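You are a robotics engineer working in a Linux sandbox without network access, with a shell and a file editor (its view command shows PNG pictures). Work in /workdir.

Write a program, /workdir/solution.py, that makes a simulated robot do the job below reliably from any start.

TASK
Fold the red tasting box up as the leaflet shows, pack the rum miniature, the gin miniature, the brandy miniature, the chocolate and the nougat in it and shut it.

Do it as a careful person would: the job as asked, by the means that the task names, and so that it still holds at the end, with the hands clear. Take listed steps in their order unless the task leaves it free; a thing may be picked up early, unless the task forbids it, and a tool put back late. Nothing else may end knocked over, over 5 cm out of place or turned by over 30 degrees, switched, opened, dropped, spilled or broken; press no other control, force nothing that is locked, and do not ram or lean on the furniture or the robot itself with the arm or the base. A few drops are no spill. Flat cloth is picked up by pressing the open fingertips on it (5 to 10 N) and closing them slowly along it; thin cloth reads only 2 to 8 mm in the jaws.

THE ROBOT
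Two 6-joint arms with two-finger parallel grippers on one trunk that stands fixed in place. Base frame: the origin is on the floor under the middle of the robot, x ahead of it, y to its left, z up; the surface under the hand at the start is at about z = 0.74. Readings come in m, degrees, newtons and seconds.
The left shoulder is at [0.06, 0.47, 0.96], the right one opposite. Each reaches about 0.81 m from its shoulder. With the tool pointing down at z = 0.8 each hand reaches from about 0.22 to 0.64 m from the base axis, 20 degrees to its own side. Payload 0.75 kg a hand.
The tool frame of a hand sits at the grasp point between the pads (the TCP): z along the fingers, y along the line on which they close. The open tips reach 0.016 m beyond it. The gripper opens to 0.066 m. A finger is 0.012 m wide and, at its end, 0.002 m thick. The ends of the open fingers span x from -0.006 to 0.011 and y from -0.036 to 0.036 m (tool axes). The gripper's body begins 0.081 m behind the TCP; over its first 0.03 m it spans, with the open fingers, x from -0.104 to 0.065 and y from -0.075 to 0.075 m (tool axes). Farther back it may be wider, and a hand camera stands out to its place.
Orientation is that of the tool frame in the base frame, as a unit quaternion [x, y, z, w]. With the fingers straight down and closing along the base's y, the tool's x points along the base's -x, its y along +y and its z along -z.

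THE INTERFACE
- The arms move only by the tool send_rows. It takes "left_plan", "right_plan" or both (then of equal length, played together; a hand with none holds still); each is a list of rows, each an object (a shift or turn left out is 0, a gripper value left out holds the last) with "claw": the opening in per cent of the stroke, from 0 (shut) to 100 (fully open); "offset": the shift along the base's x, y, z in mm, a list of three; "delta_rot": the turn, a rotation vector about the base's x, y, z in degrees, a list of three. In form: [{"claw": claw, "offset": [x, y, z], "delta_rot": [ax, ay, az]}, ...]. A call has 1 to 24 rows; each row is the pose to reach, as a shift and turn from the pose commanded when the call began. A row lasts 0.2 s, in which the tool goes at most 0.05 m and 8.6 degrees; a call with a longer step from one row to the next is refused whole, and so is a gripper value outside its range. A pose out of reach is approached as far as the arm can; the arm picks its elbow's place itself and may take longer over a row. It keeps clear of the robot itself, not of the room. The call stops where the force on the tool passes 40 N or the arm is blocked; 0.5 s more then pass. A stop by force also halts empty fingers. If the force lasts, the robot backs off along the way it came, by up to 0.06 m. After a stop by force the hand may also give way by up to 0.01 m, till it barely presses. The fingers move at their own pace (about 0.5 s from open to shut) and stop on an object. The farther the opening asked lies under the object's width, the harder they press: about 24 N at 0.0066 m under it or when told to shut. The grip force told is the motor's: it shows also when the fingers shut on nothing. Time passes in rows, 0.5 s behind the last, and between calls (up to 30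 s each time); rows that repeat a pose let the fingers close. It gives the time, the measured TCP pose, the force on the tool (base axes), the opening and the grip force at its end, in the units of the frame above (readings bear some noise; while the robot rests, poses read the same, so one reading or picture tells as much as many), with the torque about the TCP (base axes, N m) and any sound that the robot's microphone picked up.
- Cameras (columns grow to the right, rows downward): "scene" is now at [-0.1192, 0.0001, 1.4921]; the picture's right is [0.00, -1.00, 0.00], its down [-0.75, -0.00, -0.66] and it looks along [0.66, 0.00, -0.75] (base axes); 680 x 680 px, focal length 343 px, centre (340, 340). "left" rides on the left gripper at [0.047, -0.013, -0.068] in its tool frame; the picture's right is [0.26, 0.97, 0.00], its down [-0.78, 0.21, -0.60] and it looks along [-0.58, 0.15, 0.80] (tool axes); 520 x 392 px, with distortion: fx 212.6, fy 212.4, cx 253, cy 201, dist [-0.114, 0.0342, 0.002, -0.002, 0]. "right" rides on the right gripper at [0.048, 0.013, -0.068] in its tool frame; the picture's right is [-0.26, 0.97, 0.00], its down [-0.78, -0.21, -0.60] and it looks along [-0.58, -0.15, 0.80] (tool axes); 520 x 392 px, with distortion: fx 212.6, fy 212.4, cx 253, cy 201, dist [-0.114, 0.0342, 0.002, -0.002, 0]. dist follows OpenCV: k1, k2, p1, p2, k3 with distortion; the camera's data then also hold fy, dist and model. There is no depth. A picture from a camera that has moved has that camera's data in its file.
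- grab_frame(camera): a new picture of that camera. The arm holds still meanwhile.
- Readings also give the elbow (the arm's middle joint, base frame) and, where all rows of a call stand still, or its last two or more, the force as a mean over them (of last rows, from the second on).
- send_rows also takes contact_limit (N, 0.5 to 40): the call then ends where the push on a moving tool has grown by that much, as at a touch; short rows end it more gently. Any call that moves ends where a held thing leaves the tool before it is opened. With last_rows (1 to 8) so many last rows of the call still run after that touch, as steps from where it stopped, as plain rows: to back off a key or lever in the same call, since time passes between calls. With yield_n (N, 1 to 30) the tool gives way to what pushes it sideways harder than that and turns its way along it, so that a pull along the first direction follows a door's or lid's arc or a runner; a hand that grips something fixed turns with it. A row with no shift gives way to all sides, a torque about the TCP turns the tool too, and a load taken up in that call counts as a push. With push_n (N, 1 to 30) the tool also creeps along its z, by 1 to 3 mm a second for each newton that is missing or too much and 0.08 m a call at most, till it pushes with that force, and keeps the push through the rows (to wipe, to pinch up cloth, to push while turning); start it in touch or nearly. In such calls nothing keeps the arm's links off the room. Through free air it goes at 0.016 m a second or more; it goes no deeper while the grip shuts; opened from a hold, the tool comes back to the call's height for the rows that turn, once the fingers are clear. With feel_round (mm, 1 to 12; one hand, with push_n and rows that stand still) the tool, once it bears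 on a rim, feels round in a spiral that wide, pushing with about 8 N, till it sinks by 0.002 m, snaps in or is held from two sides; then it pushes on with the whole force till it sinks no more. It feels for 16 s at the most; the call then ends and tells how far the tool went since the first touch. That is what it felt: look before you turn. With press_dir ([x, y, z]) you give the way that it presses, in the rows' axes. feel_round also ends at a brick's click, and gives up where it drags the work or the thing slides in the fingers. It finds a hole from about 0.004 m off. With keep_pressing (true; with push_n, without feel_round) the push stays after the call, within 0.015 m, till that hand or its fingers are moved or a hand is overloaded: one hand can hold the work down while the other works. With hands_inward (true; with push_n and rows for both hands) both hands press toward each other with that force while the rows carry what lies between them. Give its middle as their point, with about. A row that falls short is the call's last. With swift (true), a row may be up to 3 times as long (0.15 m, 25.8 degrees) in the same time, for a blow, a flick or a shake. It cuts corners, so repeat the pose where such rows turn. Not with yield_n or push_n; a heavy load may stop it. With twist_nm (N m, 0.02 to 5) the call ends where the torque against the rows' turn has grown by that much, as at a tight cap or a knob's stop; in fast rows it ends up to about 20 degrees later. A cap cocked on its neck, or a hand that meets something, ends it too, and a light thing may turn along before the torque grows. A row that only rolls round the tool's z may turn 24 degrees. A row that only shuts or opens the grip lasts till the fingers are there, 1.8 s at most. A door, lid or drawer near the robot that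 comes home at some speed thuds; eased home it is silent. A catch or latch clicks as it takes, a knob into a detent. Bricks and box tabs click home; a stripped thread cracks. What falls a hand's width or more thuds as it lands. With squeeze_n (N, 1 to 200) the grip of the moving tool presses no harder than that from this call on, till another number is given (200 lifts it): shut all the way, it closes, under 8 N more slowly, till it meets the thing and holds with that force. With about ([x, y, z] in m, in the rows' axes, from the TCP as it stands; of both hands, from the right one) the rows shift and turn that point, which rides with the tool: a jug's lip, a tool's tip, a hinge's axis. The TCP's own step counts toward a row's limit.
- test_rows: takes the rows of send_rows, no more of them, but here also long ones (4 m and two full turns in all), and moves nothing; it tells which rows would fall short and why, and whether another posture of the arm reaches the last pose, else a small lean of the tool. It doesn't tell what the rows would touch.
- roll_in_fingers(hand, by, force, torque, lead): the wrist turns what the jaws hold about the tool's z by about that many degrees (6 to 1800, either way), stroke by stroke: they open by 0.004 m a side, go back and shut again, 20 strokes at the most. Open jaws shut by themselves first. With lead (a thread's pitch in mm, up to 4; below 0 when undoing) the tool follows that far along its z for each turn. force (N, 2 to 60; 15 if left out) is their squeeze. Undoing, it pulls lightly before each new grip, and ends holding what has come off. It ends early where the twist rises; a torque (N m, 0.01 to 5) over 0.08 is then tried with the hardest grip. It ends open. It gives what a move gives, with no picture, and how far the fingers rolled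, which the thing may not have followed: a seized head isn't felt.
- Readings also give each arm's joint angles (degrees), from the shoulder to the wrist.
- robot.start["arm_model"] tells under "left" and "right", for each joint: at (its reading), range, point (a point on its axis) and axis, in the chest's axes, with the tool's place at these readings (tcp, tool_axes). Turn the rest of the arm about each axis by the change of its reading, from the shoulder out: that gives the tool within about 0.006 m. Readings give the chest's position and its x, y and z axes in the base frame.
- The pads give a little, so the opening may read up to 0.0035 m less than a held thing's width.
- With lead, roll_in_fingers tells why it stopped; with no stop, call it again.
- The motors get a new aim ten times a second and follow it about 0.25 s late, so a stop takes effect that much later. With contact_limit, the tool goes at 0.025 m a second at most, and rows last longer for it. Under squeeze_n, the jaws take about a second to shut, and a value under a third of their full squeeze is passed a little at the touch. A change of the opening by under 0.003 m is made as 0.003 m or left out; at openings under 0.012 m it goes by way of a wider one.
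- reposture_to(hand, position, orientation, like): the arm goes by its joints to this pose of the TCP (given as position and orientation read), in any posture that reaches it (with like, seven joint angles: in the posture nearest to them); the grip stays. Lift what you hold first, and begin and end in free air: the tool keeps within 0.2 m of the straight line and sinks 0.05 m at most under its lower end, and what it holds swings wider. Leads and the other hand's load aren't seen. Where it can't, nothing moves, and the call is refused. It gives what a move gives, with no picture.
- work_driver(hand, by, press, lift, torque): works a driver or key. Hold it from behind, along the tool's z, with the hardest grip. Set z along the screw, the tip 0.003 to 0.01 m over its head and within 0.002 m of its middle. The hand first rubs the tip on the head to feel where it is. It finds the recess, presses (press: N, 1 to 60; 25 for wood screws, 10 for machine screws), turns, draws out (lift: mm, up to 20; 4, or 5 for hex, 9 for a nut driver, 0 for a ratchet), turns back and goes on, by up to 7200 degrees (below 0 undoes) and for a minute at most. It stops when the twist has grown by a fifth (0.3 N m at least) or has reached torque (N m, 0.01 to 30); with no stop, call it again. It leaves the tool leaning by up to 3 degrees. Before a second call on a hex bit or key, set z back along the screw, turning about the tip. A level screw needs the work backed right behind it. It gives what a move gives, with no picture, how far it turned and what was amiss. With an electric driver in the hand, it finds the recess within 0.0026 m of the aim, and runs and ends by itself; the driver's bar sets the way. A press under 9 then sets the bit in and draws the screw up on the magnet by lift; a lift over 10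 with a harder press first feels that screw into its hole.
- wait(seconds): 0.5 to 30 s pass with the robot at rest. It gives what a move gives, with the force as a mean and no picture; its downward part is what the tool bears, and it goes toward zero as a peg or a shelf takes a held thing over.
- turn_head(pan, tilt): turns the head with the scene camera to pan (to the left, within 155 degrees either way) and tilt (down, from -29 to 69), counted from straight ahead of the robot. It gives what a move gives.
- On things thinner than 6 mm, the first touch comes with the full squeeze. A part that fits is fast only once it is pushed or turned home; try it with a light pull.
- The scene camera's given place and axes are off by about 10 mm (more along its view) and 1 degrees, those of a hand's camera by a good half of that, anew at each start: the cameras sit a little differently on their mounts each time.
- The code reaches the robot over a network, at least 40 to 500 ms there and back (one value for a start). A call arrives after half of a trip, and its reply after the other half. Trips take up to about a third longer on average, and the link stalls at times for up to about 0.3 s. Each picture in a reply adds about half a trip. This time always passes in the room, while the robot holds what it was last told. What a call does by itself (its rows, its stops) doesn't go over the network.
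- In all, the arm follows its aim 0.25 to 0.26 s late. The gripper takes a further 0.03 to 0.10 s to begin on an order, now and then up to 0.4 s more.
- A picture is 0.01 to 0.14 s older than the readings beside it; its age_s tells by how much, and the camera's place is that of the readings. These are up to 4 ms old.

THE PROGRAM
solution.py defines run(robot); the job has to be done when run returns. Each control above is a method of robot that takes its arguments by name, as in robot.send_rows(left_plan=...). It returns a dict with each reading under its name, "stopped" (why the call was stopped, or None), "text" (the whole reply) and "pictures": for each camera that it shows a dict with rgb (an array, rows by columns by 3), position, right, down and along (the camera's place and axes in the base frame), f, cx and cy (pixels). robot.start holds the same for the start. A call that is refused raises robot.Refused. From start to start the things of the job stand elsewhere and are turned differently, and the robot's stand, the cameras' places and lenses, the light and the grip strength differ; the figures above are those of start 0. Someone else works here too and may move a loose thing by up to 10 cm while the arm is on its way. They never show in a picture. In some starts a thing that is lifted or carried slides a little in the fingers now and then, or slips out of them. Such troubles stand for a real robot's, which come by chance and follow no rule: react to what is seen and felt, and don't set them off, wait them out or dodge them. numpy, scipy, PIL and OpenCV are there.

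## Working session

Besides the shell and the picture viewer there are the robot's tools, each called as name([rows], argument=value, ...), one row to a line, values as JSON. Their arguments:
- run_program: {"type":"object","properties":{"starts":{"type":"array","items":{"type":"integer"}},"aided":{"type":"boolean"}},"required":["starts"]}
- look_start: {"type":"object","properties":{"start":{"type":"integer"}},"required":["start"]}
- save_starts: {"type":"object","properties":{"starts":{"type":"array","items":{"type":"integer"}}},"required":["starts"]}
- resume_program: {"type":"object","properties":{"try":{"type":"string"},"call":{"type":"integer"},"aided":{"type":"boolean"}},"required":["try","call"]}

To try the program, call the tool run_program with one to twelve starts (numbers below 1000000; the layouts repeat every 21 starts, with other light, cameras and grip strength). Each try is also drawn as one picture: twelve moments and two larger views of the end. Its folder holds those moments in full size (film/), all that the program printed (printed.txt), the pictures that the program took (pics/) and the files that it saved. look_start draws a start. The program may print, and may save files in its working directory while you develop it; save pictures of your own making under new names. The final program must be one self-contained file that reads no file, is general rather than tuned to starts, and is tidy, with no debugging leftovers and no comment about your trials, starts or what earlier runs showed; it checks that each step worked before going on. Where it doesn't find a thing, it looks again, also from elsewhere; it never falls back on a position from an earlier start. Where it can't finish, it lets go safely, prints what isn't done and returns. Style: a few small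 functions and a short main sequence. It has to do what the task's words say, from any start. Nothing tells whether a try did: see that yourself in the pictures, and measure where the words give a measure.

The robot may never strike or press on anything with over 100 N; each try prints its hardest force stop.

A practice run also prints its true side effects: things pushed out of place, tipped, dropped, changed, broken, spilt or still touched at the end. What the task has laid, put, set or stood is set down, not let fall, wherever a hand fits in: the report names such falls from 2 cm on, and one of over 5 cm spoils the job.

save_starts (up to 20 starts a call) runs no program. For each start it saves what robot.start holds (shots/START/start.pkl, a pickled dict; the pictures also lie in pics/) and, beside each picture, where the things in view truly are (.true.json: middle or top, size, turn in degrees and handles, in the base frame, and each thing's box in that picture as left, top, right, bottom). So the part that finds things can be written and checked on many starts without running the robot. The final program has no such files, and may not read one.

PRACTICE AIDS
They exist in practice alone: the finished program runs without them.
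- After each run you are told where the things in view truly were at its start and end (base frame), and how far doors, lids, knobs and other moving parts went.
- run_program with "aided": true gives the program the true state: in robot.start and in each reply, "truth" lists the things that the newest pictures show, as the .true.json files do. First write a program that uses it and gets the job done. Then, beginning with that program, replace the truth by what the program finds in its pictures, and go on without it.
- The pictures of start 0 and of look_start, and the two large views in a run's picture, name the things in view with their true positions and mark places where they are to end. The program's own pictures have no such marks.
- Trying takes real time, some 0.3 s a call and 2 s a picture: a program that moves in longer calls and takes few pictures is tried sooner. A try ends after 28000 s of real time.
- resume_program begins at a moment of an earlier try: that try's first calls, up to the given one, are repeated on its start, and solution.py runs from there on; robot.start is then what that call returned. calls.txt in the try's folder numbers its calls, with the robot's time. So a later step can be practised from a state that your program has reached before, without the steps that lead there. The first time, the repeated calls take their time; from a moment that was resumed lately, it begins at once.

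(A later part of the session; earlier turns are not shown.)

```bash
cd /workdir && cat src/a_base.py src/c_rig.py
```

```text
"""Folds the red tasting box, packs it and shuts it.

Lengths are in mm, angles in degrees and forces in N; heights count from the table top. The work is laid out for a lid
that lies to the robot's left. Where it lies to the right, readings, pictures and moves pass through a mirror."""
import re
from collections import namedtuple
from contextlib import suppress

import cv2
import numpy as np
from scipy.ndimage import map_coordinates
from scipy.spatial.transform import Rotation

X, Y, UP = np.eye(3)
TABLE_HEIGHT = 740.0


class Failed(Exception):
    """A step can't be finished."""


class Halted(Failed):
    """The robot cut a move short."""


# ------------------------------------------------------------------------------------------------ geometry
def sind(angle):
    return np.sin(np.radians(angle))


def cosd(angle):
    return np.cos(np.radians(angle))


def unit(vector):
    return np.asarray(vector, float) / np.linalg.norm(vector)


def turn(vector):
    """The rotation matrix of a rotation vector."""
    return cv2.Rodrigues(np.radians(vector))[0]


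def rotvec(matrix):
    return np.degrees(Rotation.from_matrix(matrix).as_rotvec())


def wrapped(angle):
    return (angle + 180) % 360 - 180


def frame(z, x=None, y=None):
    """Axes with the given z, and x or y as near to the given direction as can be."""
    z = unit(z)
    y = unit(np.cross(z, x) if y is None else y - z * (y @ z))
    return np.column_stack([np.cross(y, z), y, z])


def leaning(toward, angle):
    """Straight down, tipped by angle toward a level direction."""
    return unit(toward) * sind(angle) - UP * cosd(angle)


def lying(x, y, yaw, z=0.0):
    """The pose (origin, axes) of a thing that lies level."""
    return np.array([x, y, z], float), turn(UP * yaw)


def nudged(pose, error):
    return pose[0] + error[:3], Rotation.from_rotvec(np.radians(error[3:])).as_matrix() @ pose[1]


# ------------------------------------------------------------------------------------------------ the arms' build
LIMITS = np.array([[-175, 175], [-104, 70], [25, 178], [-175, 175], [-105, 126], [-175, 175]], float)
LINKS = np.array([[0, 0, 0], [59.5, 0, 300], [0, 0, 200], [0, 0, 100], [0, 0, 100], [0, 0, 100]])
WRIST_UP = np.array([0, 0, 0, 0, 9999, 0])
OPEN = 66.0
TIP = np.array([4.2, 0, 16])


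def shoulder(side):
    return np.array([60, 470 * side, 960 - TABLE_HEIGHT])


def joints(side, place, axes, near=WRIST_UP):
    """Joint angles for a tool pose, in the wrist posture nearest to near; None if the arm is too short."""
    wrist = place - 200 * axes[:, 2] - shoulder(side)
    upper, fore, skew = np.hypot(59.5, 300), 300, np.arctan2(59.5, 300)
    c = (wrist @ wrist - upper ** 2 - fore ** 2) / (2 * upper * fore)
    if abs(c) > 1:
        return None
    bend = np.arccos(c)
    lift = np.arctan2(np.hypot(*wrist[:2]), wrist[2]) - np.arctan2(fore * np.sin(bend), upper + fore * c) - skew
    pan, lift, elbow = np.degrees([np.arctan2(wrist[1], wrist[0]), lift, bend + skew])
    rest = (turn(UP * pan) @ turn(Y * (lift + elbow))).T @ axes
    postures = np.degrees([[-side * np.arctan2(s * rest[1, 2], s * rest[0, 2]), s * np.arccos(np.clip(rest[2, 2], -1, 1)),
                            -side * np.arctan2(s * rest[2, 1], -s * rest[2, 0])] for s in (1, -1)])
    return np.r_[-side * pan, lift, elbow, min(postures, key=lambda v: np.square(v - near[3:]).sum())]


def chain(side, q):
    """A point on each joint's axis, those axes, and the tool's pose, for joint angles q."""
    place, axes, points, hinges = shoulder(side), np.eye(3), [], []
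    for angle, hinge, link in zip(q, (-side * UP, Y, Y, -side * UP, Y, -side * UP), LINKS):
        points.append(place)
        hinges.append(axes @ hinge)
        axes = axes @ turn(hinge * angle)
        place = place + axes @ link
    return np.array(points), np.array(hinges), (place, axes)


def wind_up(side, q, load):
    """Degrees by which the soft joints' aims must lead for the tool to exert load = [force, torque about the TCP]."""
    points, hinges, (place, _) = chain(side, q)
    return ((np.cross(place - points, load[:3]) + load[3:]) * hinges).sum(1) * [0.45, 0.25, 0.22, 0.8, 0.36, 1.5] / 1000


def droop(side, q):
    """Degrees by which each joint sinks under the arm's own weight."""
    points, hinges, (place, axes) = chain(side, q)
    masses = ((1, 0.3 * points[1] + 0.7 * points[2], 0.8), (2, points[3], 0.85), (4, place - 110 * axes[:, 2], 0.85))
    torque = sum((np.cross(at - points, -9.8 * kg * UP) * hinges).sum(1) * (np.arange(6) <= k) for k, at, kg in masses)
    return torque * [0, 0.125, 0.19, 0.6, 0.2, 0] / 1000


# ------------------------------------------------------------------------------------------------ the things' shapes
BOARD = 3.0
Panel = namedtuple("Panel", "parent crease away outline")


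def both_halves(half):
    return half + [(-x, y) for x, y in half[::-1]]


def blank_panels():
    """The flat blank: the origin is the bottom's middle and y runs toward the lid. Outlines go anticlockwise."""
    panels = {
        "bottom": (None, (0, 0), (0, 1), both_halves([(101.5, -76.5), (101.5, 76.5)])),
        "front": ("bottom", (0, -76.5), (0, -1), both_halves([(102.6, -124), (102.6, -76.5)])),
        "rim": ("front", (0, -124), (0, -1), both_halves([(98.5, -131), (99, -124)])),
        "inner": ("rim", (0, -131), (0, -1), both_halves(
            [(38.3, -177.1), (40.3, -180), (71.4, -180), (73.4, -177.1), (95.8, -177.1), (98.5, -131)])),
        "back": ("bottom", (0, 76.5), (0, 1), both_halves([(101, 76.5), (101, 124)])),
        "lid": ("back", (0, 124), (0, 1), both_halves([(97.3, 124), (97.3, 268.3)])),
        "flap": ("lid", (0, 268.3), (0, 1), both_halves([(92.2, 268.3), (80.3, 307.7)])),
    }
    for s, tag in ((-1, "near "), (1, "far ")):
        for name, parent, crease, away, outline in (
            ("side", "bottom", (101.5, 0), (1, 0), [(101.5, -73.5), (149.3, -73.5), (149.3, 73.5), (101.5, 73.5)]),
            ("front ear", tag + "side", (126, -73.5), (0, -1),
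             [(104.8, -132.9), (137.4, -132.9), (147.4, -112.6), (147.4, -73.5), (104.8, -73.5)]),
            ("back ear", tag + "side", (126, 73.5), (0, 1),
             [(104.8, 73.5), (147.4, 73.5), (147.4, 109.1), (137.4, 129.1), (104.8, 129.1)]),
            ("wing", "lid", (97.3, 200), (1, 0), [(97.3, 131.2), (107.6, 134.4), (118.4, 143.8), (127.7, 157.3),
                                                  (136.8, 175.3), (136.8, 245.9), (97.3, 261.4)]),
        ):
            panels[tag + name] = (parent, (s * crease[0], crease[1]), (s * away[0], away[1]),
                                  [(s * x, y) for x, y in outline[::s]])
    return {name: Panel(parent, np.array([*crease, 0.0]), np.array([*away, 0.0]), np.pad(outline, ((0, 0), (0, 1))))
            for name, (parent, crease, away, outline) in panels.items()}


PANELS = blank_panels()
BOX_STATE = ["x", "y", "yaw"] + list(PANELS)[1:]


def panel_poses(box):
    """For a state of the box, each panel's pose, which carries points of the flat blank into the room."""
    poses = {"bottom": lying(*box[:3], BOARD / 2)}
    for name, angle in zip(BOX_STATE[3:], box[3:]):
        parent, crease, away, _ = PANELS[name]
        origin, axes = poses[parent]
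        fold = turn([angle * away[1], -angle * away[0], 0])
        poses[name] = origin + axes @ (crease - fold @ crease), axes @ fold
    return poses


def within(outline, points):
    """Which points lie within a flat outline's convex hull."""
    hull = cv2.convexHull(np.float32(outline[:, :2]))[:, 0]
    sides, to = np.roll(hull, -1, 0) - hull, points[:, None, :2] - hull
    return (sides[:, 0] * to[..., 1] >= sides[:, 1] * to[..., 0]).all(1)


def rim_samples(outline):
    """Points along an outline, the direction it runs in at each, and whether it is a cut edge there."""
    points, runs = [], []
    for a, b in zip(outline, np.roll(outline, -1, 0)):
        n = int(np.linalg.norm(b - a) / 4)
        points += [a + (b - a) * (i + 0.5) / n for i in range(n)]
        runs += [unit(b - a)] * n
    beyond = points + np.cross(runs, UP)
    return np.array(points), np.array(runs), ~np.any([within(p.outline, beyond) for p in PANELS.values()], axis=0)


RIMS = {name: rim_samples(panel.outline) for name, panel in PANELS.items()}


def prism(half, low, high):
    """The corners of an upright prism that is symmetric about the x axis."""
    return np.array([(x, s * y, z) for x, y in half for s in (1, -1) for z in (low, high)], float)


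Item = namedtuple("Item", "colours solids width middle symmetry squeeze")
BOTTLE = [prism([(-46.5, 20.5), (15, 20.5), (28, 8)], 1, 19), prism([(-37.5, 16), (6.5, 16)], 20, 20),
          prism([(29, 7), (46.5, 7)], 5, 15)]
CARTON = [prism([(-42.5, 18), (42.5, 18)], 0, 19)]
ITEMS = {**{f"{drink} miniature": Item((colour, "white", "gold"), BOTTLE, 42, -10, (0,), 200)
            for drink, colour in (("rum", "amber"), ("gin", "blue"), ("brandy", "green"))},
         **{sweet: Item((colour,), CARTON, 36, 0, (0, 180), 6) for sweet, colour in (("chocolate", "black"), ("nougat", "cream"))}}


# ------------------------------------------------------------------------------------------------ moving
# An aim: a true tool pose (in the box's frame unless on_box is false), an opening, and the load the tool is to exert.
Aim = namedtuple("Aim", "place axes opening load on_box", defaults=(None, np.zeros(6), True))
JOINT_FRICTION = np.array([0.2, 0.75, 0.4, 0.08, 0.08, 0.28])
GRIPPER_BODY = np.array([(x, y, -81) for x in (-104, -20, 65) for y in (-75, 0, 75)] + [(65, -30, -55), (65, 30, -55)])
BASE_PLATE_EDGE, BASE_PLATE_TOP = 190, 93


def tip_aim(point, axes, opening=0.0, finger=0, force=(0, 0, 0), twist=(0, 0, 0)):
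    """The aim that puts a fingertip (finger 1 or -1; 0 is midway between them) at a point, pushing with a force."""
    lever = axes @ (TIP + Y * finger * opening / 2)
    return Aim(point - lever, axes, opening, np.r_[force, np.cross(lever, force) + twist])


def placed(aim, pose):
    """An aim given in a thing's frame, in the room."""
    origin, axes = pose
    return Aim(origin + axes @ aim.place, axes @ aim.axes, aim.opening, (aim.load.reshape(2, 3) @ axes.T).ravel(), False)


def shifted(aim, by):
    return aim._replace(place=aim.place + by, load=np.zeros(6))


def opened(aim, opening, rows=3):
    """Rows that stay at an aim while the fingers move."""
    return [aim._replace(opening=opening)] * rows


def in_short_steps(start, rows):
    steps, (place, axes) = [], start
    for to, to_axes, opening in rows:
        spin = rotvec(to_axes @ axes.T)
        n = int(max(np.linalg.norm(to - place) / 47, np.linalg.norm(spin) / 8.2)) + 1
        steps += [(place + t * (to - place), turn(t * spin) @ axes, opening) for t in np.arange(1, n + 1) / n]
        place, axes = to, to_axes
    return steps


class Arm:
    """One arm: its readings, and moves of its true tool pose that allow for its errors, droop and friction."""

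    def __init__(self, rig, name, part):
        self.rig, self.name, self.part = rig, name, part
        self.side = rig.flip * (1 if name == "left" else -1)
        self.read(rig.robot.start)
        self.sent = chain(self.side, self.q - droop(self.side, self.q))[2][0], frame(-UP, x=-X)
        self.aim, self.lead, self.seen_at, self.reset = Aim(*self.told, self.width, on_box=False), np.zeros(6), self.q, False
        pic = picture(rig.robot.start["pictures"][name], rig.flip)
        self.nominal = (pic.pose[0] - self.told[0]) @ self.told[1], self.told[1].T @ pic.pose[1]
        self.mount, self.table = find_mount(pic, self.nominal, self.width), table_colour(pic)

    def read(self, reply):
        mirror = np.array([1, self.rig.flip, 1])
        self.told = (1000 * mirror * reply[self.name + "_position"] - TABLE_HEIGHT * UP,
                     Rotation.from_quat(reply[self.name + "_orientation"]).as_matrix() * np.outer(mirror, mirror))
        self.q = self.exact_angles(self.told, np.delete(reply[self.name + "_joint angles"], 2), 0.3)
        self.width, self.grip = 1000 * reply[self.name + "_grip_width"], reply[self.name + "_grasp_force"]

    def exact_angles(self, pose, rough, within_degrees):
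        q = joints(self.side, *pose, rough)
        return rough if q is None or np.abs(q - rough).max() > within_degrees else q

    def true_pose(self, q, x):
        place, axes = chain(self.side, q + x[self.part][:6])[2]
        return place + x[self.part][6:], axes

    def here(self):
        return Aim(*self.true_pose(self.q, self.rig.x), self.aim.opening, on_box=False)

    def motor_angles(self, aim, near):
        error = self.rig.x[self.part]
        q = joints(self.side, aim.place - error[6:], aim.axes, near + error[:6])
        if q is None:
            raise Failed(f"the {self.name} arm is too short")
        return q - error[:6]

    def room(self, *path):
        """Roughly how many mm a path keeps from the joints' ends and the robot's base plate."""
        aims = [self.rig.in_room(aim) for aim in path]
        try:
            angles = np.unwrap([self.motor_angles(aim, WRIST_UP) for aim in aims], period=360, axis=0)
        except Failed:
            return -200
        margins = []
        for aim, q in zip(aims, angles):
            q = q + wind_up(self.side, q, aim.load) - droop(self.side, q)
            body = aim.place + GRIPPER_BODY @ aim.axes.T
            plate = np.maximum(body[:, 0] - BASE_PLATE_EDGE, body[:, 2] - BASE_PLATE_TOP).min() - 12
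            margins.append(min(plate, 3 * np.minimum(q - LIMITS[:, 0], LIMITS[:, 1] - q).min()) - 0.02 * abs(q[5]))
        return min(margins)

    def rows(self, path, step, swing):
        """Poses to command so that the true tool follows a path."""
        rows, q = [], self.motor_angles(self.aim, self.q)
        for aim in map(self.rig.in_room, path):
            last, aim = self.aim, aim._replace(opening=self.aim.opening) if aim.opening is None else aim
            spin = rotvec(aim.axes @ last.axes.T)
            n = int(max(np.linalg.norm(aim.place - last.place) / step, np.linalg.norm(spin) / swing,
                        np.linalg.norm((aim.load - last.load)[:3]) / 5)) + 1
            for t in np.arange(1, n + 1) / n:
                place, opening, load = ((1 - t) * last[k] + t * aim[k] for k in (0, 2, 3))
                before, q = q, self.motor_angles(Aim(place, turn(t * spin) @ last.axes), q)
                self.lead = np.clip(self.lead + 10 * (q - before), -JOINT_FRICTION, JOINT_FRICTION)
                self.ordered = q + wind_up(self.side, q, load) - droop(self.side, q) + self.lead
                rows.append((*chain(self.side, self.ordered)[2], opening))
            self.aim = aim
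        return rows

    def message(self, rows):
        flip = self.rig.flip
        return [{"offset": ((place - self.sent[0]) * [1, flip, 1]).tolist(),
                 "delta_rot": (rotvec(axes @ self.sent[1].T) * [flip, 1, flip]).tolist(),
                 "claw": float(np.clip(100 * opening / OPEN, 0, 100))} for place, axes, opening in rows]

    def work(self, *path, **options):
        """Follows a path on which the hand may touch something."""
        self.rig.move({self: path}, **options)

    def go(self, *path, **options):
        """Follows a path through free air, and learns from where the arm comes to rest."""
        before = self.q
        if self.rig.move({self: path}, **options):
            gain = 1 if self.reset else np.where(np.abs(self.q - before) > 0.15, 0.5, 0.2)
            self.sent, self.reset = chain(self.side, self.ordered - gain * self.miss())[2], False

    def miss(self):
        return self.motor_angles(self.aim, self.q) - self.q

    def settle(self, aim, within_mm=1.5):
        for _ in range(5):
            self.go(aim, step=6, swing=2)
            gap = np.linalg.norm(self.here().place - self.aim.place)
            if gap < within_mm:
                return
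            self.lead = np.clip(self.lead + 3 * self.miss(), -JOINT_FRICTION, JOINT_FRICTION)
        if gap > 8:
            self.aim = self.here()
            raise Halted(f"the {self.name} hand doesn't get to its place")

    def reachable(self, aim):
        """An aim drawn toward the shoulder as far as the arm needs."""
        inward = 5 * unit((shoulder(self.side) - aim.place) * (X + Y))
        while np.linalg.norm(aim.place - 200 * aim.axes[:, 2] - shoulder(self.side)) > 585:
            aim = shifted(aim, inward)
        return aim

    def travel(self, aim, height=110, **options):
        """Goes to an aim, crossing with the TCP at a height or over it and the wrist turning within its range."""
        aim = self.rig.in_room(aim)
        if np.linalg.norm((aim.place - self.aim.place)[:2]) < 30 and np.linalg.norm(rotvec(aim.axes @ self.aim.axes.T)) < 50:
            return self.go(aim, **options)
        start, end = (self.reachable(shifted(a, UP * max(0, height - a.place[2]))) for a in (self.aim, aim))
        first, last = self.motor_angles(start, self.q), self.motor_angles(end, WRIST_UP)
        way = [self.reachable(end._replace(place=(1 - t) * start.place + t * end.place,
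                                           axes=self.true_pose((1 - t) * first + t * last, self.rig.x)[1]))
               for t in (0.25, 0.5, 0.75, 1)]
        self.go(start, *way, aim, **options)

    def let_go(self, opening=OPEN, rise=60):
        """Eases off, opens the fingers and rises."""
        here = shifted(self.here(), 2 * UP)
        dip = max(0, opening - self.width) / 2 * abs(here.axes[2, 1])
        self.work(here, *opened(shifted(here, dip * UP), opening), step=4)
        self.work(self.reachable(shifted(self.aim, rise * UP)), step=15, squeeze_n=200)

    def step_aside(self, height=110):
        home = np.array([330, 420 * self.side, 260])
        if np.linalg.norm(self.aim.place - home) > 1:
            self.travel(Aim(home, frame(-UP, x=-X), OPEN, on_box=False), height)

    def eye(self, pic):
        """The true pose of this hand's camera for a picture, as a function of the estimate."""
        axes = pic.pose[1] @ self.nominal[1].T
        q = self.exact_angles((pic.pose[0] - axes @ self.nominal[0], axes), self.q, 2)

        def pose(x):
            place, axes = self.true_pose(q, x)
            return place + axes @ self.mount[0], axes @ self.mount[1]
        return pose


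class Rig:
    """The robot, with a running estimate x of the box's state and of the arms' and the scene camera's errors."""

    def __init__(self, robot):
        n = len(BOX_STATE)
        self.robot, self.clicks, self.spots, self.unsure = robot, 0, {}, {}
        self.flip, box, self.table = find_blank(robot)
        self.x = np.r_[box, np.zeros(24)]
        arm_doubt = [1, 1, 1.5, 2.5, 2.5, 3, 4, 4, 3]
        self.cov = np.diag(np.square(np.r_[30, 30, 4, [0.1] * (n - 3), arm_doubt, arm_doubt, [10] * 3, [0.8] * 3]))
        self.arms = Arm(self, "left", slice(n, n + 9)), Arm(self, "right", slice(n + 9, n + 18))
        self.left, self.right = self.arms[::self.flip]

    @property
    def box(self):
        return self.x[:len(BOX_STATE)]

    def angle(self, hinge):
        return self.x[BOX_STATE.index(hinge)]

    def in_room(self, aim):
        return placed(aim, lying(*self.box[:3])) if aim.on_box else aim

    def call(self, control, **arguments):
        reply = getattr(self.robot, control)(**arguments)
        self.clicks += "".join(re.findall("heard:.*", reply["text"])).count("click")
        for arm in self.arms if "left_position" in reply else ():
            arm.read(reply)
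        return reply

    def wait(self, seconds):
        self.call("wait", seconds=seconds)

    def move(self, paths, step=30, swing=6, **options):
        """Plays each arm's path; false if a pose was out of reach. Goes on where card only slid through the fingers."""
        plans, reached, slips = {arm: arm.rows(path, step, swing) for arm, path in paths.items()}, True, 0
        while any(plans.values()):
            plans = {arm: in_short_steps(arm.sent, rows) for arm, rows in plans.items()}
            n = max(map(len, plans.values()))
            plans = {arm: rows + rows[-1:] * (n - len(rows)) for arm, rows in plans.items()}
            reply = self.call("send_rows", **{arm.name + "_plan": arm.message(rows[:24]) for arm, rows in plans.items()}, **options)
            if reply["stopped"]:
                done, slips = int(re.search(r"\d+|$", reply["stopped"])[0] or 1) - 1, slips + 1
                plans = {arm: plans[arm][done:] if arm in plans else [(*arm.sent, arm.aim.opening)] for arm in self.arms}
                for arm in self.arms:
                    arm.sent, arm.reset = arm.told, True
                if "held thing" not in reply["stopped"] or slips > 6:
                    for arm in self.arms:
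                        arm.aim = arm.here()._replace(opening=plans[arm][0][2])
                    raise Halted(reply["stopped"])
                continue
            for arm, rows in plans.items():
                arm.sent = rows[:24][-1][:2]
                if f"{arm.name} hand out of reach" in reply["text"] or "push_n" in options:
                    arm.sent, arm.reset, reached = arm.told, True, False
            plans = {arm: rows[24:] for arm, rows in plans.items()}
        return reached

    def look(self, arm=None):
        """A picture from a hand's camera or the scene camera, and that camera's pose as a function of the estimate."""
        camera = arm.name if arm else "scene"
        pic = picture(self.call("grab_frame", camera=camera)["pictures"][camera], self.flip)
        eye = arm.eye(pic) if arm else lambda x: nudged(pic.pose, x[-6:])
        return pic._replace(pose=eye(self.x)), eye

    def forget(self, name, value, doubt):
        i = BOX_STATE.index(name)
        self.cov[i], self.cov[:, i] = 0, 0
        self.x[i], self.cov[i, i] = value, doubt ** 2

    def expect(self, angles, doubt):
        """Notes the angles that some hinges should now have; a large doubt has the next look search for them."""
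        for name, angle in angles.items():
            self.forget(name, angle, min(doubt, 6))
            if doubt > 6:
                self.unsure[name] = doubt

    def fit(self, pic, eye, reaches, arm=None):
        """Updates the estimate from the box's edges in a picture."""
        if arm:
            moved, arm.seen_at = min(1, np.abs(arm.q - arm.seen_at).max() / 15 + 0.1), arm.q
            self.cov[arm.part, arm.part] += moved * np.diag(np.square([0.03] * 3 + [0.12] * 3 + [0.5] * 3))
        field, n = redness(pic.rgb, 7 if arm else 3), len(BOX_STATE)

        def measure(x, at, normal, reach):
            return np.where(visible_edges(pic, x[:n], eye(x), at, normal), find_edges(field, at, normal, reach, 18), np.nan)

        self.x, self.cov = fit_edges(pic, lambda x: box_edges(x[:n], eye(x)), measure, self.x, self.cov, reaches)

    def follow(self, arm=None, slack=120):
        """Finds the box anew with the scene camera and, if an arm is given, with its camera too."""
        views = [self.look(), *([self.look(arm)] if arm else [])]
        box, share = match_box(views[0][0], self.box, slack, np.arange(-slack // 4, slack // 4 + 1, 1.5))
        if share < 0.15:
            raise Failed("the box is out of sight")
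        for name, value, doubt in zip(BOX_STATE, box, (8, 8, 3)):
            self.forget(name, value, doubt)
        self.fit(*views[0], (5, 3, 2))
        while self.unsure:
            name, doubt = self.unsure.popitem()
            self.forget(name, match_hinge([pic for pic, _ in views], self.box, name, doubt), 6)
        if arm:
            self.fit(*views[1], (12, 7, 4, 2.5, 2), arm)


def find_blank(robot):
    """Whether to mirror (-1) or not (1), the flat blank's state, and the table's colour in the scene camera."""
    data, middle = robot.start["pictures"]["scene"], np.r_[400, np.zeros(len(BOX_STATE) - 1)]
    for pan in (0, 25, -25, 0):
        box, share = match_box(picture(data, 1), middle, 300, range(0, 360, 4))
        if share > 0.5:
            flip = 1 if cosd(box[2]) > 0 else -1
            box[1:3] = flip * box[1], wrapped(box[2] if flip > 0 else 180 - box[2])
            return flip, box, table_colour(picture(data, flip))
        robot.turn_head(pan=pan, tilt=55)
        data = robot.grab_frame(camera="scene")["pictures"]["scene"]
    raise Failed("the flat box isn't to be seen")


def calibrate(rig):
    """Learns the arms' and cameras' errors by looking at the flat blank from several sides."""
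    for arm in rig.arms:
        arm.step_aside()
    rig.follow()
    for arm in rig.arms:
        out = arm.side * Y
        views = ((400, 200, 220, frame(-UP, x=out)), (330, 110, 150, frame(-UP, x=-X)),
                 (380, 120, 120, frame(leaning(-out, 35), x=-X)), (450, 140, 120, frame(-UP, x=X + out)),
                 (370, 80, 130, frame(leaning(-X, 25), x=out)), (370, 60, 110, frame(-UP, x=-out - X / 2)))
        for k, (x, y, z, axes) in enumerate(views):
            arm.travel(Aim(x * X + y * out + z * UP, axes, OPEN, on_box=False))
            if k == 0:
                rig.follow()
            rig.fit(*rig.look(arm), (30, 22, 14, 8, 4, 2.5, 2)[min(k, 2):], arm)
        arm.step_aside()
```

```bash
cd /workdir && cat src/e_pack.py
```

```text
# ------------------------------------------------------------------------------------------------ packing
# A spot is (x, y, yaw, z) of an item's underside. A route gives the spots that it may end at, whether they are in the
# box's frame, the way in as (y, z) offsets from the spot, the grip's place along the item, and how far the jaws may roll.
Route = namedtuple("Route", "goals on_box way grip rolls", defaults=(0, (0,)))


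def bottle_route(x):
    """Cap to the back: the foot touches the front wall and backs off, which leaves the flap its gap."""
    return Route([(x, -17, 90, BOARD)], True, ((7, 57), (7, 5), (-7, 3), (0, 3)))


def sweet_route(side):
    """Behind the caps and down along the back ear, with the fingers beside that ear's end."""
    return Route([(48 * side, 55, 90 - 90 * side, BOARD)], True, ((-10, 57), (-10, 24), (1, 22), (0, 4)), -24)


INTO_BOX = {"rum miniature": bottle_route(54), "gin miniature": bottle_route(-54), "brandy miniature": bottle_route(0),
            "chocolate": sweet_route(1), "nougat": sweet_route(-1)}
TO_OTHER_HAND = Route([(0, -14, 90, BOARD + 20)], True, ((0, 37),))


def axis_points(spot):
    return spot[:2] + np.outer([-30, 0, 30], [cosd(spot[2]), sind(spot[2])])


def survey(rig, names):
    """Looks for items with the scene camera, and for those it doesn't show with the hands' cameras."""
    clear_view(rig, height=230)
    missing = list(names)
    for arm, x in ((None, 0), (None, 0), (rig.left, 330), (rig.right, 330), (rig.left, 450), (rig.right, 450)):
        if arm:
            arm.travel(Aim(np.array([x, 280 * arm.side, 280]), frame(leaning(-X, 30), x=-X), OPEN, on_box=False), 230)
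        pic, _ = rig.look(arm)
        for name in missing[:]:
            spot, score = search_item(pic, arm.table if arm else rig.table, ITEMS[name])
            if score > 0.33:
                rig.spots[name] = spot
                missing.remove(name)
        clear_view(rig, height=230)
        if not missing:
            return
    raise Failed(f"the {missing[0]} isn't to be seen")


def sight(rig, arm, name, spot, slack):
    """Where a hand's camera shows an item that should be near a spot under its fingers."""
    pic, _ = rig.look(arm)
    jaws = arm.here()[:2], arm.width
    for slack, yaws, cell in ((slack, np.arange(-slack, slack + 1, 4), 2), (5, np.arange(-4, 5), 1)):
        spot, score = match_item(pic, arm.table, ITEMS[name], spot, slack, yaws, cell, jaws)
    if score < 0.35:
        raise Failed(f"the {name} isn't where it was")
    return spot


def holding(grasp, spot, offset=(0, 0), on_box=False):
    """The aim of a hand that has an item at a spot, or off it by (y, z)."""
    return placed(grasp, lying(*np.add(spot, [0, offset[0], 0, offset[1]])))._replace(on_box=on_box)


def held_spot(arm, grasp):
    """Where a held item is, by the hand's pose."""
    here = arm.here()
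    axes = here.axes @ grasp.axes.T
    x, y, z = here.place - axes @ grasp.place
    return np.array([x, y, np.degrees(np.arctan2(axes[1, 0], axes[0, 0])), z])


def plan_carry(arm, item, spot, route):
    """The grasp (in the item's frame), the item's spot and the goal that leave the arm room enough with the least lean."""
    def option(source, goal, flip, pitch, roll):
        grasp = tip_aim(np.array([item.middle + route.grip, 0, 6 + 22 * abs(sind(roll))]),
                        turn(roll * X) @ frame(leaning(X, pitch), x=flip * X), item.width + 22)
        room = min(arm.room(holding(grasp, source), holding(grasp, source, (0, 55))),
                   arm.room(*[holding(grasp, goal, offset, route.on_box) for offset in route.way]))
        return min(room, 15) + 0.01 * room - 0.3 * abs(pitch) - 0.5 * abs(roll), grasp, source, goal

    return max((option(spot + [0, 0, yaw, 0], goal, flip, pitch, roll) for yaw in item.symmetry for goal in route.goals
                for flip in (1, -1) for pitch in (0, -12, 12, -24, 24) for roll in route.rolls), key=lambda o: o[0])[1:]


def take(rig, arm, name, route, height):
    """Grips an item after a look from just above it; gives the grasp and the goal that go together."""
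    item = ITEMS[name]
    for _ in range(3):
        grasp, planned, goal = plan_carry(arm, item, rig.spots[name], route)
        arm.travel(holding(grasp, planned, (0, 55)), height)
        rig.spots[name] = sight(rig, arm, name, planned, 32)
        if near(rig.spots[name], planned, 12, 12):
            break
    arm.settle(holding(grasp, rig.spots[name], (0, 24)), 2)
    arm.settle(holding(grasp, rig.spots[name]))
    arm.work(*opened(arm.aim, 0, 6), squeeze_n=item.squeeze)
    check_held(arm, name)
    arm.go(shifted(arm.aim, 20 * UP), step=12)
    check_held(arm, name)
    return grasp._replace(opening=0), goal


def check_held(arm, name):
    if abs(arm.width - ITEMS[name].width + 1) > 6:
        raise Failed(f"the {name} isn't in the fingers")


def put(rig, arm, name, route, grasp, goal):
    """Sees how a held item sits in the fingers, brings it in along its route, lets go and looks where it lies."""
    check_held(arm, name)
    if route.on_box:
        rig.follow(arm, 40)
    spot = held_spot(arm, grasp)
    grasp = shifted(grasp, X * ((spot - sight(rig, arm, name, spot, 20))[:2] @ [cosd(spot[2]), sind(spot[2])]))
    for offset in route.way:
        arm.settle(holding(grasp, goal, offset, route.on_box))
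        check_held(arm, name)
    arm.work(holding(grasp, goal, (0, -1.5), route.on_box), step=4)
    spot = np.r_[held_spot(arm, grasp)[:3], goal[3]]
    arm.work(*opened(arm.aim, ITEMS[name].width + 7))
    arm.work(shifted(arm.aim, 55 * UP), step=10, squeeze_n=200)
    arm.work(*opened(arm.aim, 60, 2))
    rig.spots[name] = sight(rig, arm, name, spot, 24)
    if not near(rig.spots[name], spot, 12, 15):
        raise Failed(f"the {name} didn't stay where it was put")


def carry(rig, arm, name, route):
    """Takes an item along a route, as low as the box allows; false if that went wrong."""
    clearance = 28 if not route.on_box else 64 if arm is rig.right else 192 * sind(rig.angle("back")) + 48
    clear_view(rig, arm, 230)
    try:
        grasp, goal = take(rig, arm, name, route, max(110, clearance + 50))
        arm.travel(holding(grasp, goal, route.way[0], route.on_box), grasp.place[2] + clearance, step=20)
        put(rig, arm, name, route, grasp, goal)
    except Failed:
        set_down(arm)
        survey(rig, [name])
        return False
    return True


def set_down(arm):
    """Lowers what a hand still holds till it bears on something, and lets go."""
    if arm.grip > 3 and arm.width > 20 and arm.aim.opening < 10:
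        with suppress(Halted):
            arm.work(shifted(arm.here(), (18 - arm.here().place[2]) * UP), step=5, contact_limit=5)
    arm.let_go()


def out_of_the_way(spot):
    return abs(spot[1]) > 412 and 305 < spot[0] < 585


def parking_spots(rig, name):
    """A free place beside the work, on the item's side, either way round."""
    spot = rig.spots[name]
    others = np.vstack([axis_points(s) for other, s in rig.spots.items() if other != name])
    board = np.vstack([RIMS[k][0] @ axes.T + origin for k, (origin, axes) in panel_poses(rig.box).items()])[:, :2]

    def merit(place):
        gaps = [np.linalg.norm(axis_points(place)[:, None] - points, axis=2).min() for points in (others, board)]
        return min(gaps[0] - 72, gaps[1] - 45, 0) - 0.02 * place[0] - 0.1 * abs(place[1])

    place = max((np.array([x, y * np.sign(spot[1]), 90, 0]) for x in range(325, 576, 10) for y in (425, 445)), key=merit)
    return [place, place + [0, 0, 180, 0]]


def clear_table(rig):
    """Puts the items that lie where the box is to be folded to the sides of the table."""
    survey(rig, ITEMS)
    for _ in range(12):
        loose = [name for name, spot in rig.spots.items() if not out_of_the_way(spot)]
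        if not loose:
            clear_view(rig)
            return rig.follow()
        name = max(loose, key=lambda name: abs(rig.spots[name][1]))
        arm = rig.left if rig.spots[name][1] > 0 else rig.right
        carry(rig, arm, name, Route(parking_spots(rig, name), False, ((0, 20),), 0, (0, -14, 14)))
    raise Failed("the items can't be moved out of the way")


def pack_item(rig, name):
    """Only the hand on the lid's side reaches the sweets' places; the other passes them on by way of the middle bottle."""
    sweet = ITEMS[name].solids is CARTON
    for _ in range(5):
        arm = rig.left if rig.spots[name][1] > (-50 if sweet else 50) else rig.right
        if sweet and arm is rig.right:
            carry(rig, arm, name, TO_OTHER_HAND)
        elif carry(rig, arm, name, INTO_BOX[name]):
            return
    raise Failed(f"the {name} won't go into the box")


def pack(rig):
    survey(rig, ITEMS)
    for name in INTO_BOX:
        pack_item(rig, name)
    clear_view(rig, height=230)
    rig.follow()


# ------------------------------------------------------------------------------------------------ shutting
def on_lid(back, lid, lean, r, opening=OPEN, roll=30, off=1.5, push=3, inward=0):
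    """One fingertip on the lid's outside; the other hangs beside the lid's near edge, over the wing there."""
    point, _, outward = lid_point(back, lid, r, off, -52)
    across, ahead = X * cosd(roll) + outward * sind(roll), leaning(-Y, lean)
    return tip_aim(point, frame(ahead - X * (ahead @ across) / across[0], y=across), opening, 1, inward * X - push * outward)


def on_far_wing(lid, x, push=0.0):
    return tip_aim(lid_point(90, lid, 105, -27, x)[0], frame(leaning(Y, 50), x=Y), force=-push * X)


def on_corner(lid, flap, r=20, gap=0.0, down=0.0, inward=0.0, tilt=None, opening=None):
    """One fingertip on the lid and the other on the flap, r from the crease between them."""
    edge, along, outward = lid_point(90, lid, 144.3, 0, 30)
    hang, ahead = along * cosd(flap) - outward * sind(flap), outward * cosd(flap) + along * sind(flap)
    top, low = edge - 22 * along + (1.5 + gap) * outward, edge + r * hang + (1.5 + gap) * ahead
    across = unit(top - low) if tilt is None else Y * cosd(tilt) + UP * sind(tilt)
    return tip_aim(top, frame(np.cross(across, X), x=-X), opening or np.linalg.norm(top - low), 1, inward * Y - down * outward)


def behind_back(gap=0.0, push=0.0):
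    return tip_aim(np.array([30, 83 + gap, 36]), frame(leaning(-Y, 25), x=-Y), 50, force=-push * Y)


def swing_lid_over(rig):
    """The right hand holds the box by the middle bottle while the left pushes the lid up and over."""
    back = rig.angle("back")
    hold_down(rig.right, (0, -25, BOARD + 20), frame(leaning(Y, 40), x=Y), 0, 10)
    lean = min(72, 110 - back)
    behind = on_lid(back, 0, lean, 150, roll=0, off=45, push=0)
    rig.left.travel(shifted(behind, [0, 30, 70]), 230)
    rig.left.go(behind)
    rig.left.settle(on_lid(back, 0, lean, 92, roll=0, off=12, push=0), 2)
    rig.left.work(*[on_lid(*pose, roll=0) for pose in ((back + 6, 0, lean, 94), (max(60, back + 9), 3, 64, 100), (75, 6, 52, 107),
                                                       (88, 10, 38, 113), (90, 22, 22, 116))], on_lid(90, 24, 10, 115), step=12)
    here = rig.right.here()
    rig.right.work(shifted(here, 4 * UP), shifted(here, [0, -40, 50]), shifted(here, [0, -120, 60]))
    rig.left.work(on_lid(90, 32, 10, 112), step=12)
    rig.expect({"back": 90, "lid": 33, "near wing": 88}, 3)
    rig.follow(slack=40)


def tuck_wings(rig):
    """Both wings are pressed inward together while the lid sinks till they are between the walls."""
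    left, right = rig.left, rig.right
    beside = on_far_wing(32, 122)
    right.travel(shifted(beside, -80 * beside.axes[:, 2]))
    right.settle(beside, 2)
    for lid in (32, 40, 48, 56):
        rig.move({left: [on_lid(90, lid, 10, 112, 48, inward=2)] * (4 if lid == 32 else 1), right: [on_far_wing(lid, 99, 2.5)]}, step=6)
    beside = on_far_wing(56, 122)
    rig.move({left: [on_lid(90, 56, 10, 112)] * 3, right: [beside, shifted(beside, -80 * beside.axes[:, 2])]})
    rig.expect({"back": 90, "lid": 56, "near wing": 90, "far wing": 87}, 3)
    rig.follow(slack=40)


def tuck_flap(rig):
    """The right hand takes the lid over, bends the flap in behind the front wall and presses the lid home."""
    left, right = rig.left, rig.right
    ready = on_corner(56, 81, gap=6)
    right.travel(shifted(ready, -60 * ready.axes[:, 2]))
    right.settle(ready, 2)
    right.work(on_corner(58, 78, down=2), step=4)
    left.work(shifted(left.here(), [0, 30, 40]))
    left.travel(shifted(behind_back(30), 80 * UP))
    left.go(behind_back(20))
    rig.follow(slack=40)
    left.settle(behind_back(4), 2)
    left.work(behind_back())
    right.work(on_corner(64, 81, down=2), step=6)
    rig.move({right: [on_corner(66, 112, down=2, inward=4)] * 4, left: [behind_back(push=4)]}, step=4)
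    right.work(*[on_corner(lid, flap, 18, down=3, inward=4) for lid, flap in ((71, 110), (76, 106), (79, 102))], step=4)
    rig.move({right: [on_corner(80, 95, down=4, tilt=15, opening=35), on_corner(80, 95, down=4, tilt=0, opening=45)],
              left: [behind_back()]}, step=4)
    right.work(*[on_corner(lid, 90, down=f, tilt=0, opening=45) for lid, f in ((85, 5), (90, 6), (90, 11))], step=4)
    rig.wait(3)
    left.work(behind_back(30), shifted(behind_back(120), 100 * UP))
    right.let_go(45)


def shut(rig):
    swing_lid_over(rig)
    tuck_wings(rig)
    tuck_flap(rig)
    clear_view(rig, height=150)
    rig.expect({"lid": 90}, 25)
    rig.expect({"flap": 88}, 3)
    rig.follow()
    if rig.angle("lid") < 84:
        raise Failed("the lid won't stay shut")


# ------------------------------------------------------------------------------------------------ the job
STEPS = (("look the blank over", calibrate), ("make room", clear_table), ("fold the sides up", fold_sides),
         ("fold the ears in", fold_ears), ("roll the front wall over", fold_front),
         ("crease the wings and the flap", crease_wings_and_flap), ("raise the back wall", raise_back),
         ("pack the box", pack), ("shut the box", shut))


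def run(robot):
    rig, todo = None, list(STEPS)
    try:
        rig = Rig(robot)
        while todo:
            todo[0][1](rig)
            todo.pop(0)
        print("The box is folded, packed and shut.")
    except (Failed, robot.Refused) as trouble:
        print(f"Stopped: {trouble}. Not done: {', '.join(job for job, _ in todo)}.")
        for arm in rig.arms if rig else ():
            with suppress(Failed, robot.Refused):
                set_down(arm)
                arm.step_aside(230)
```

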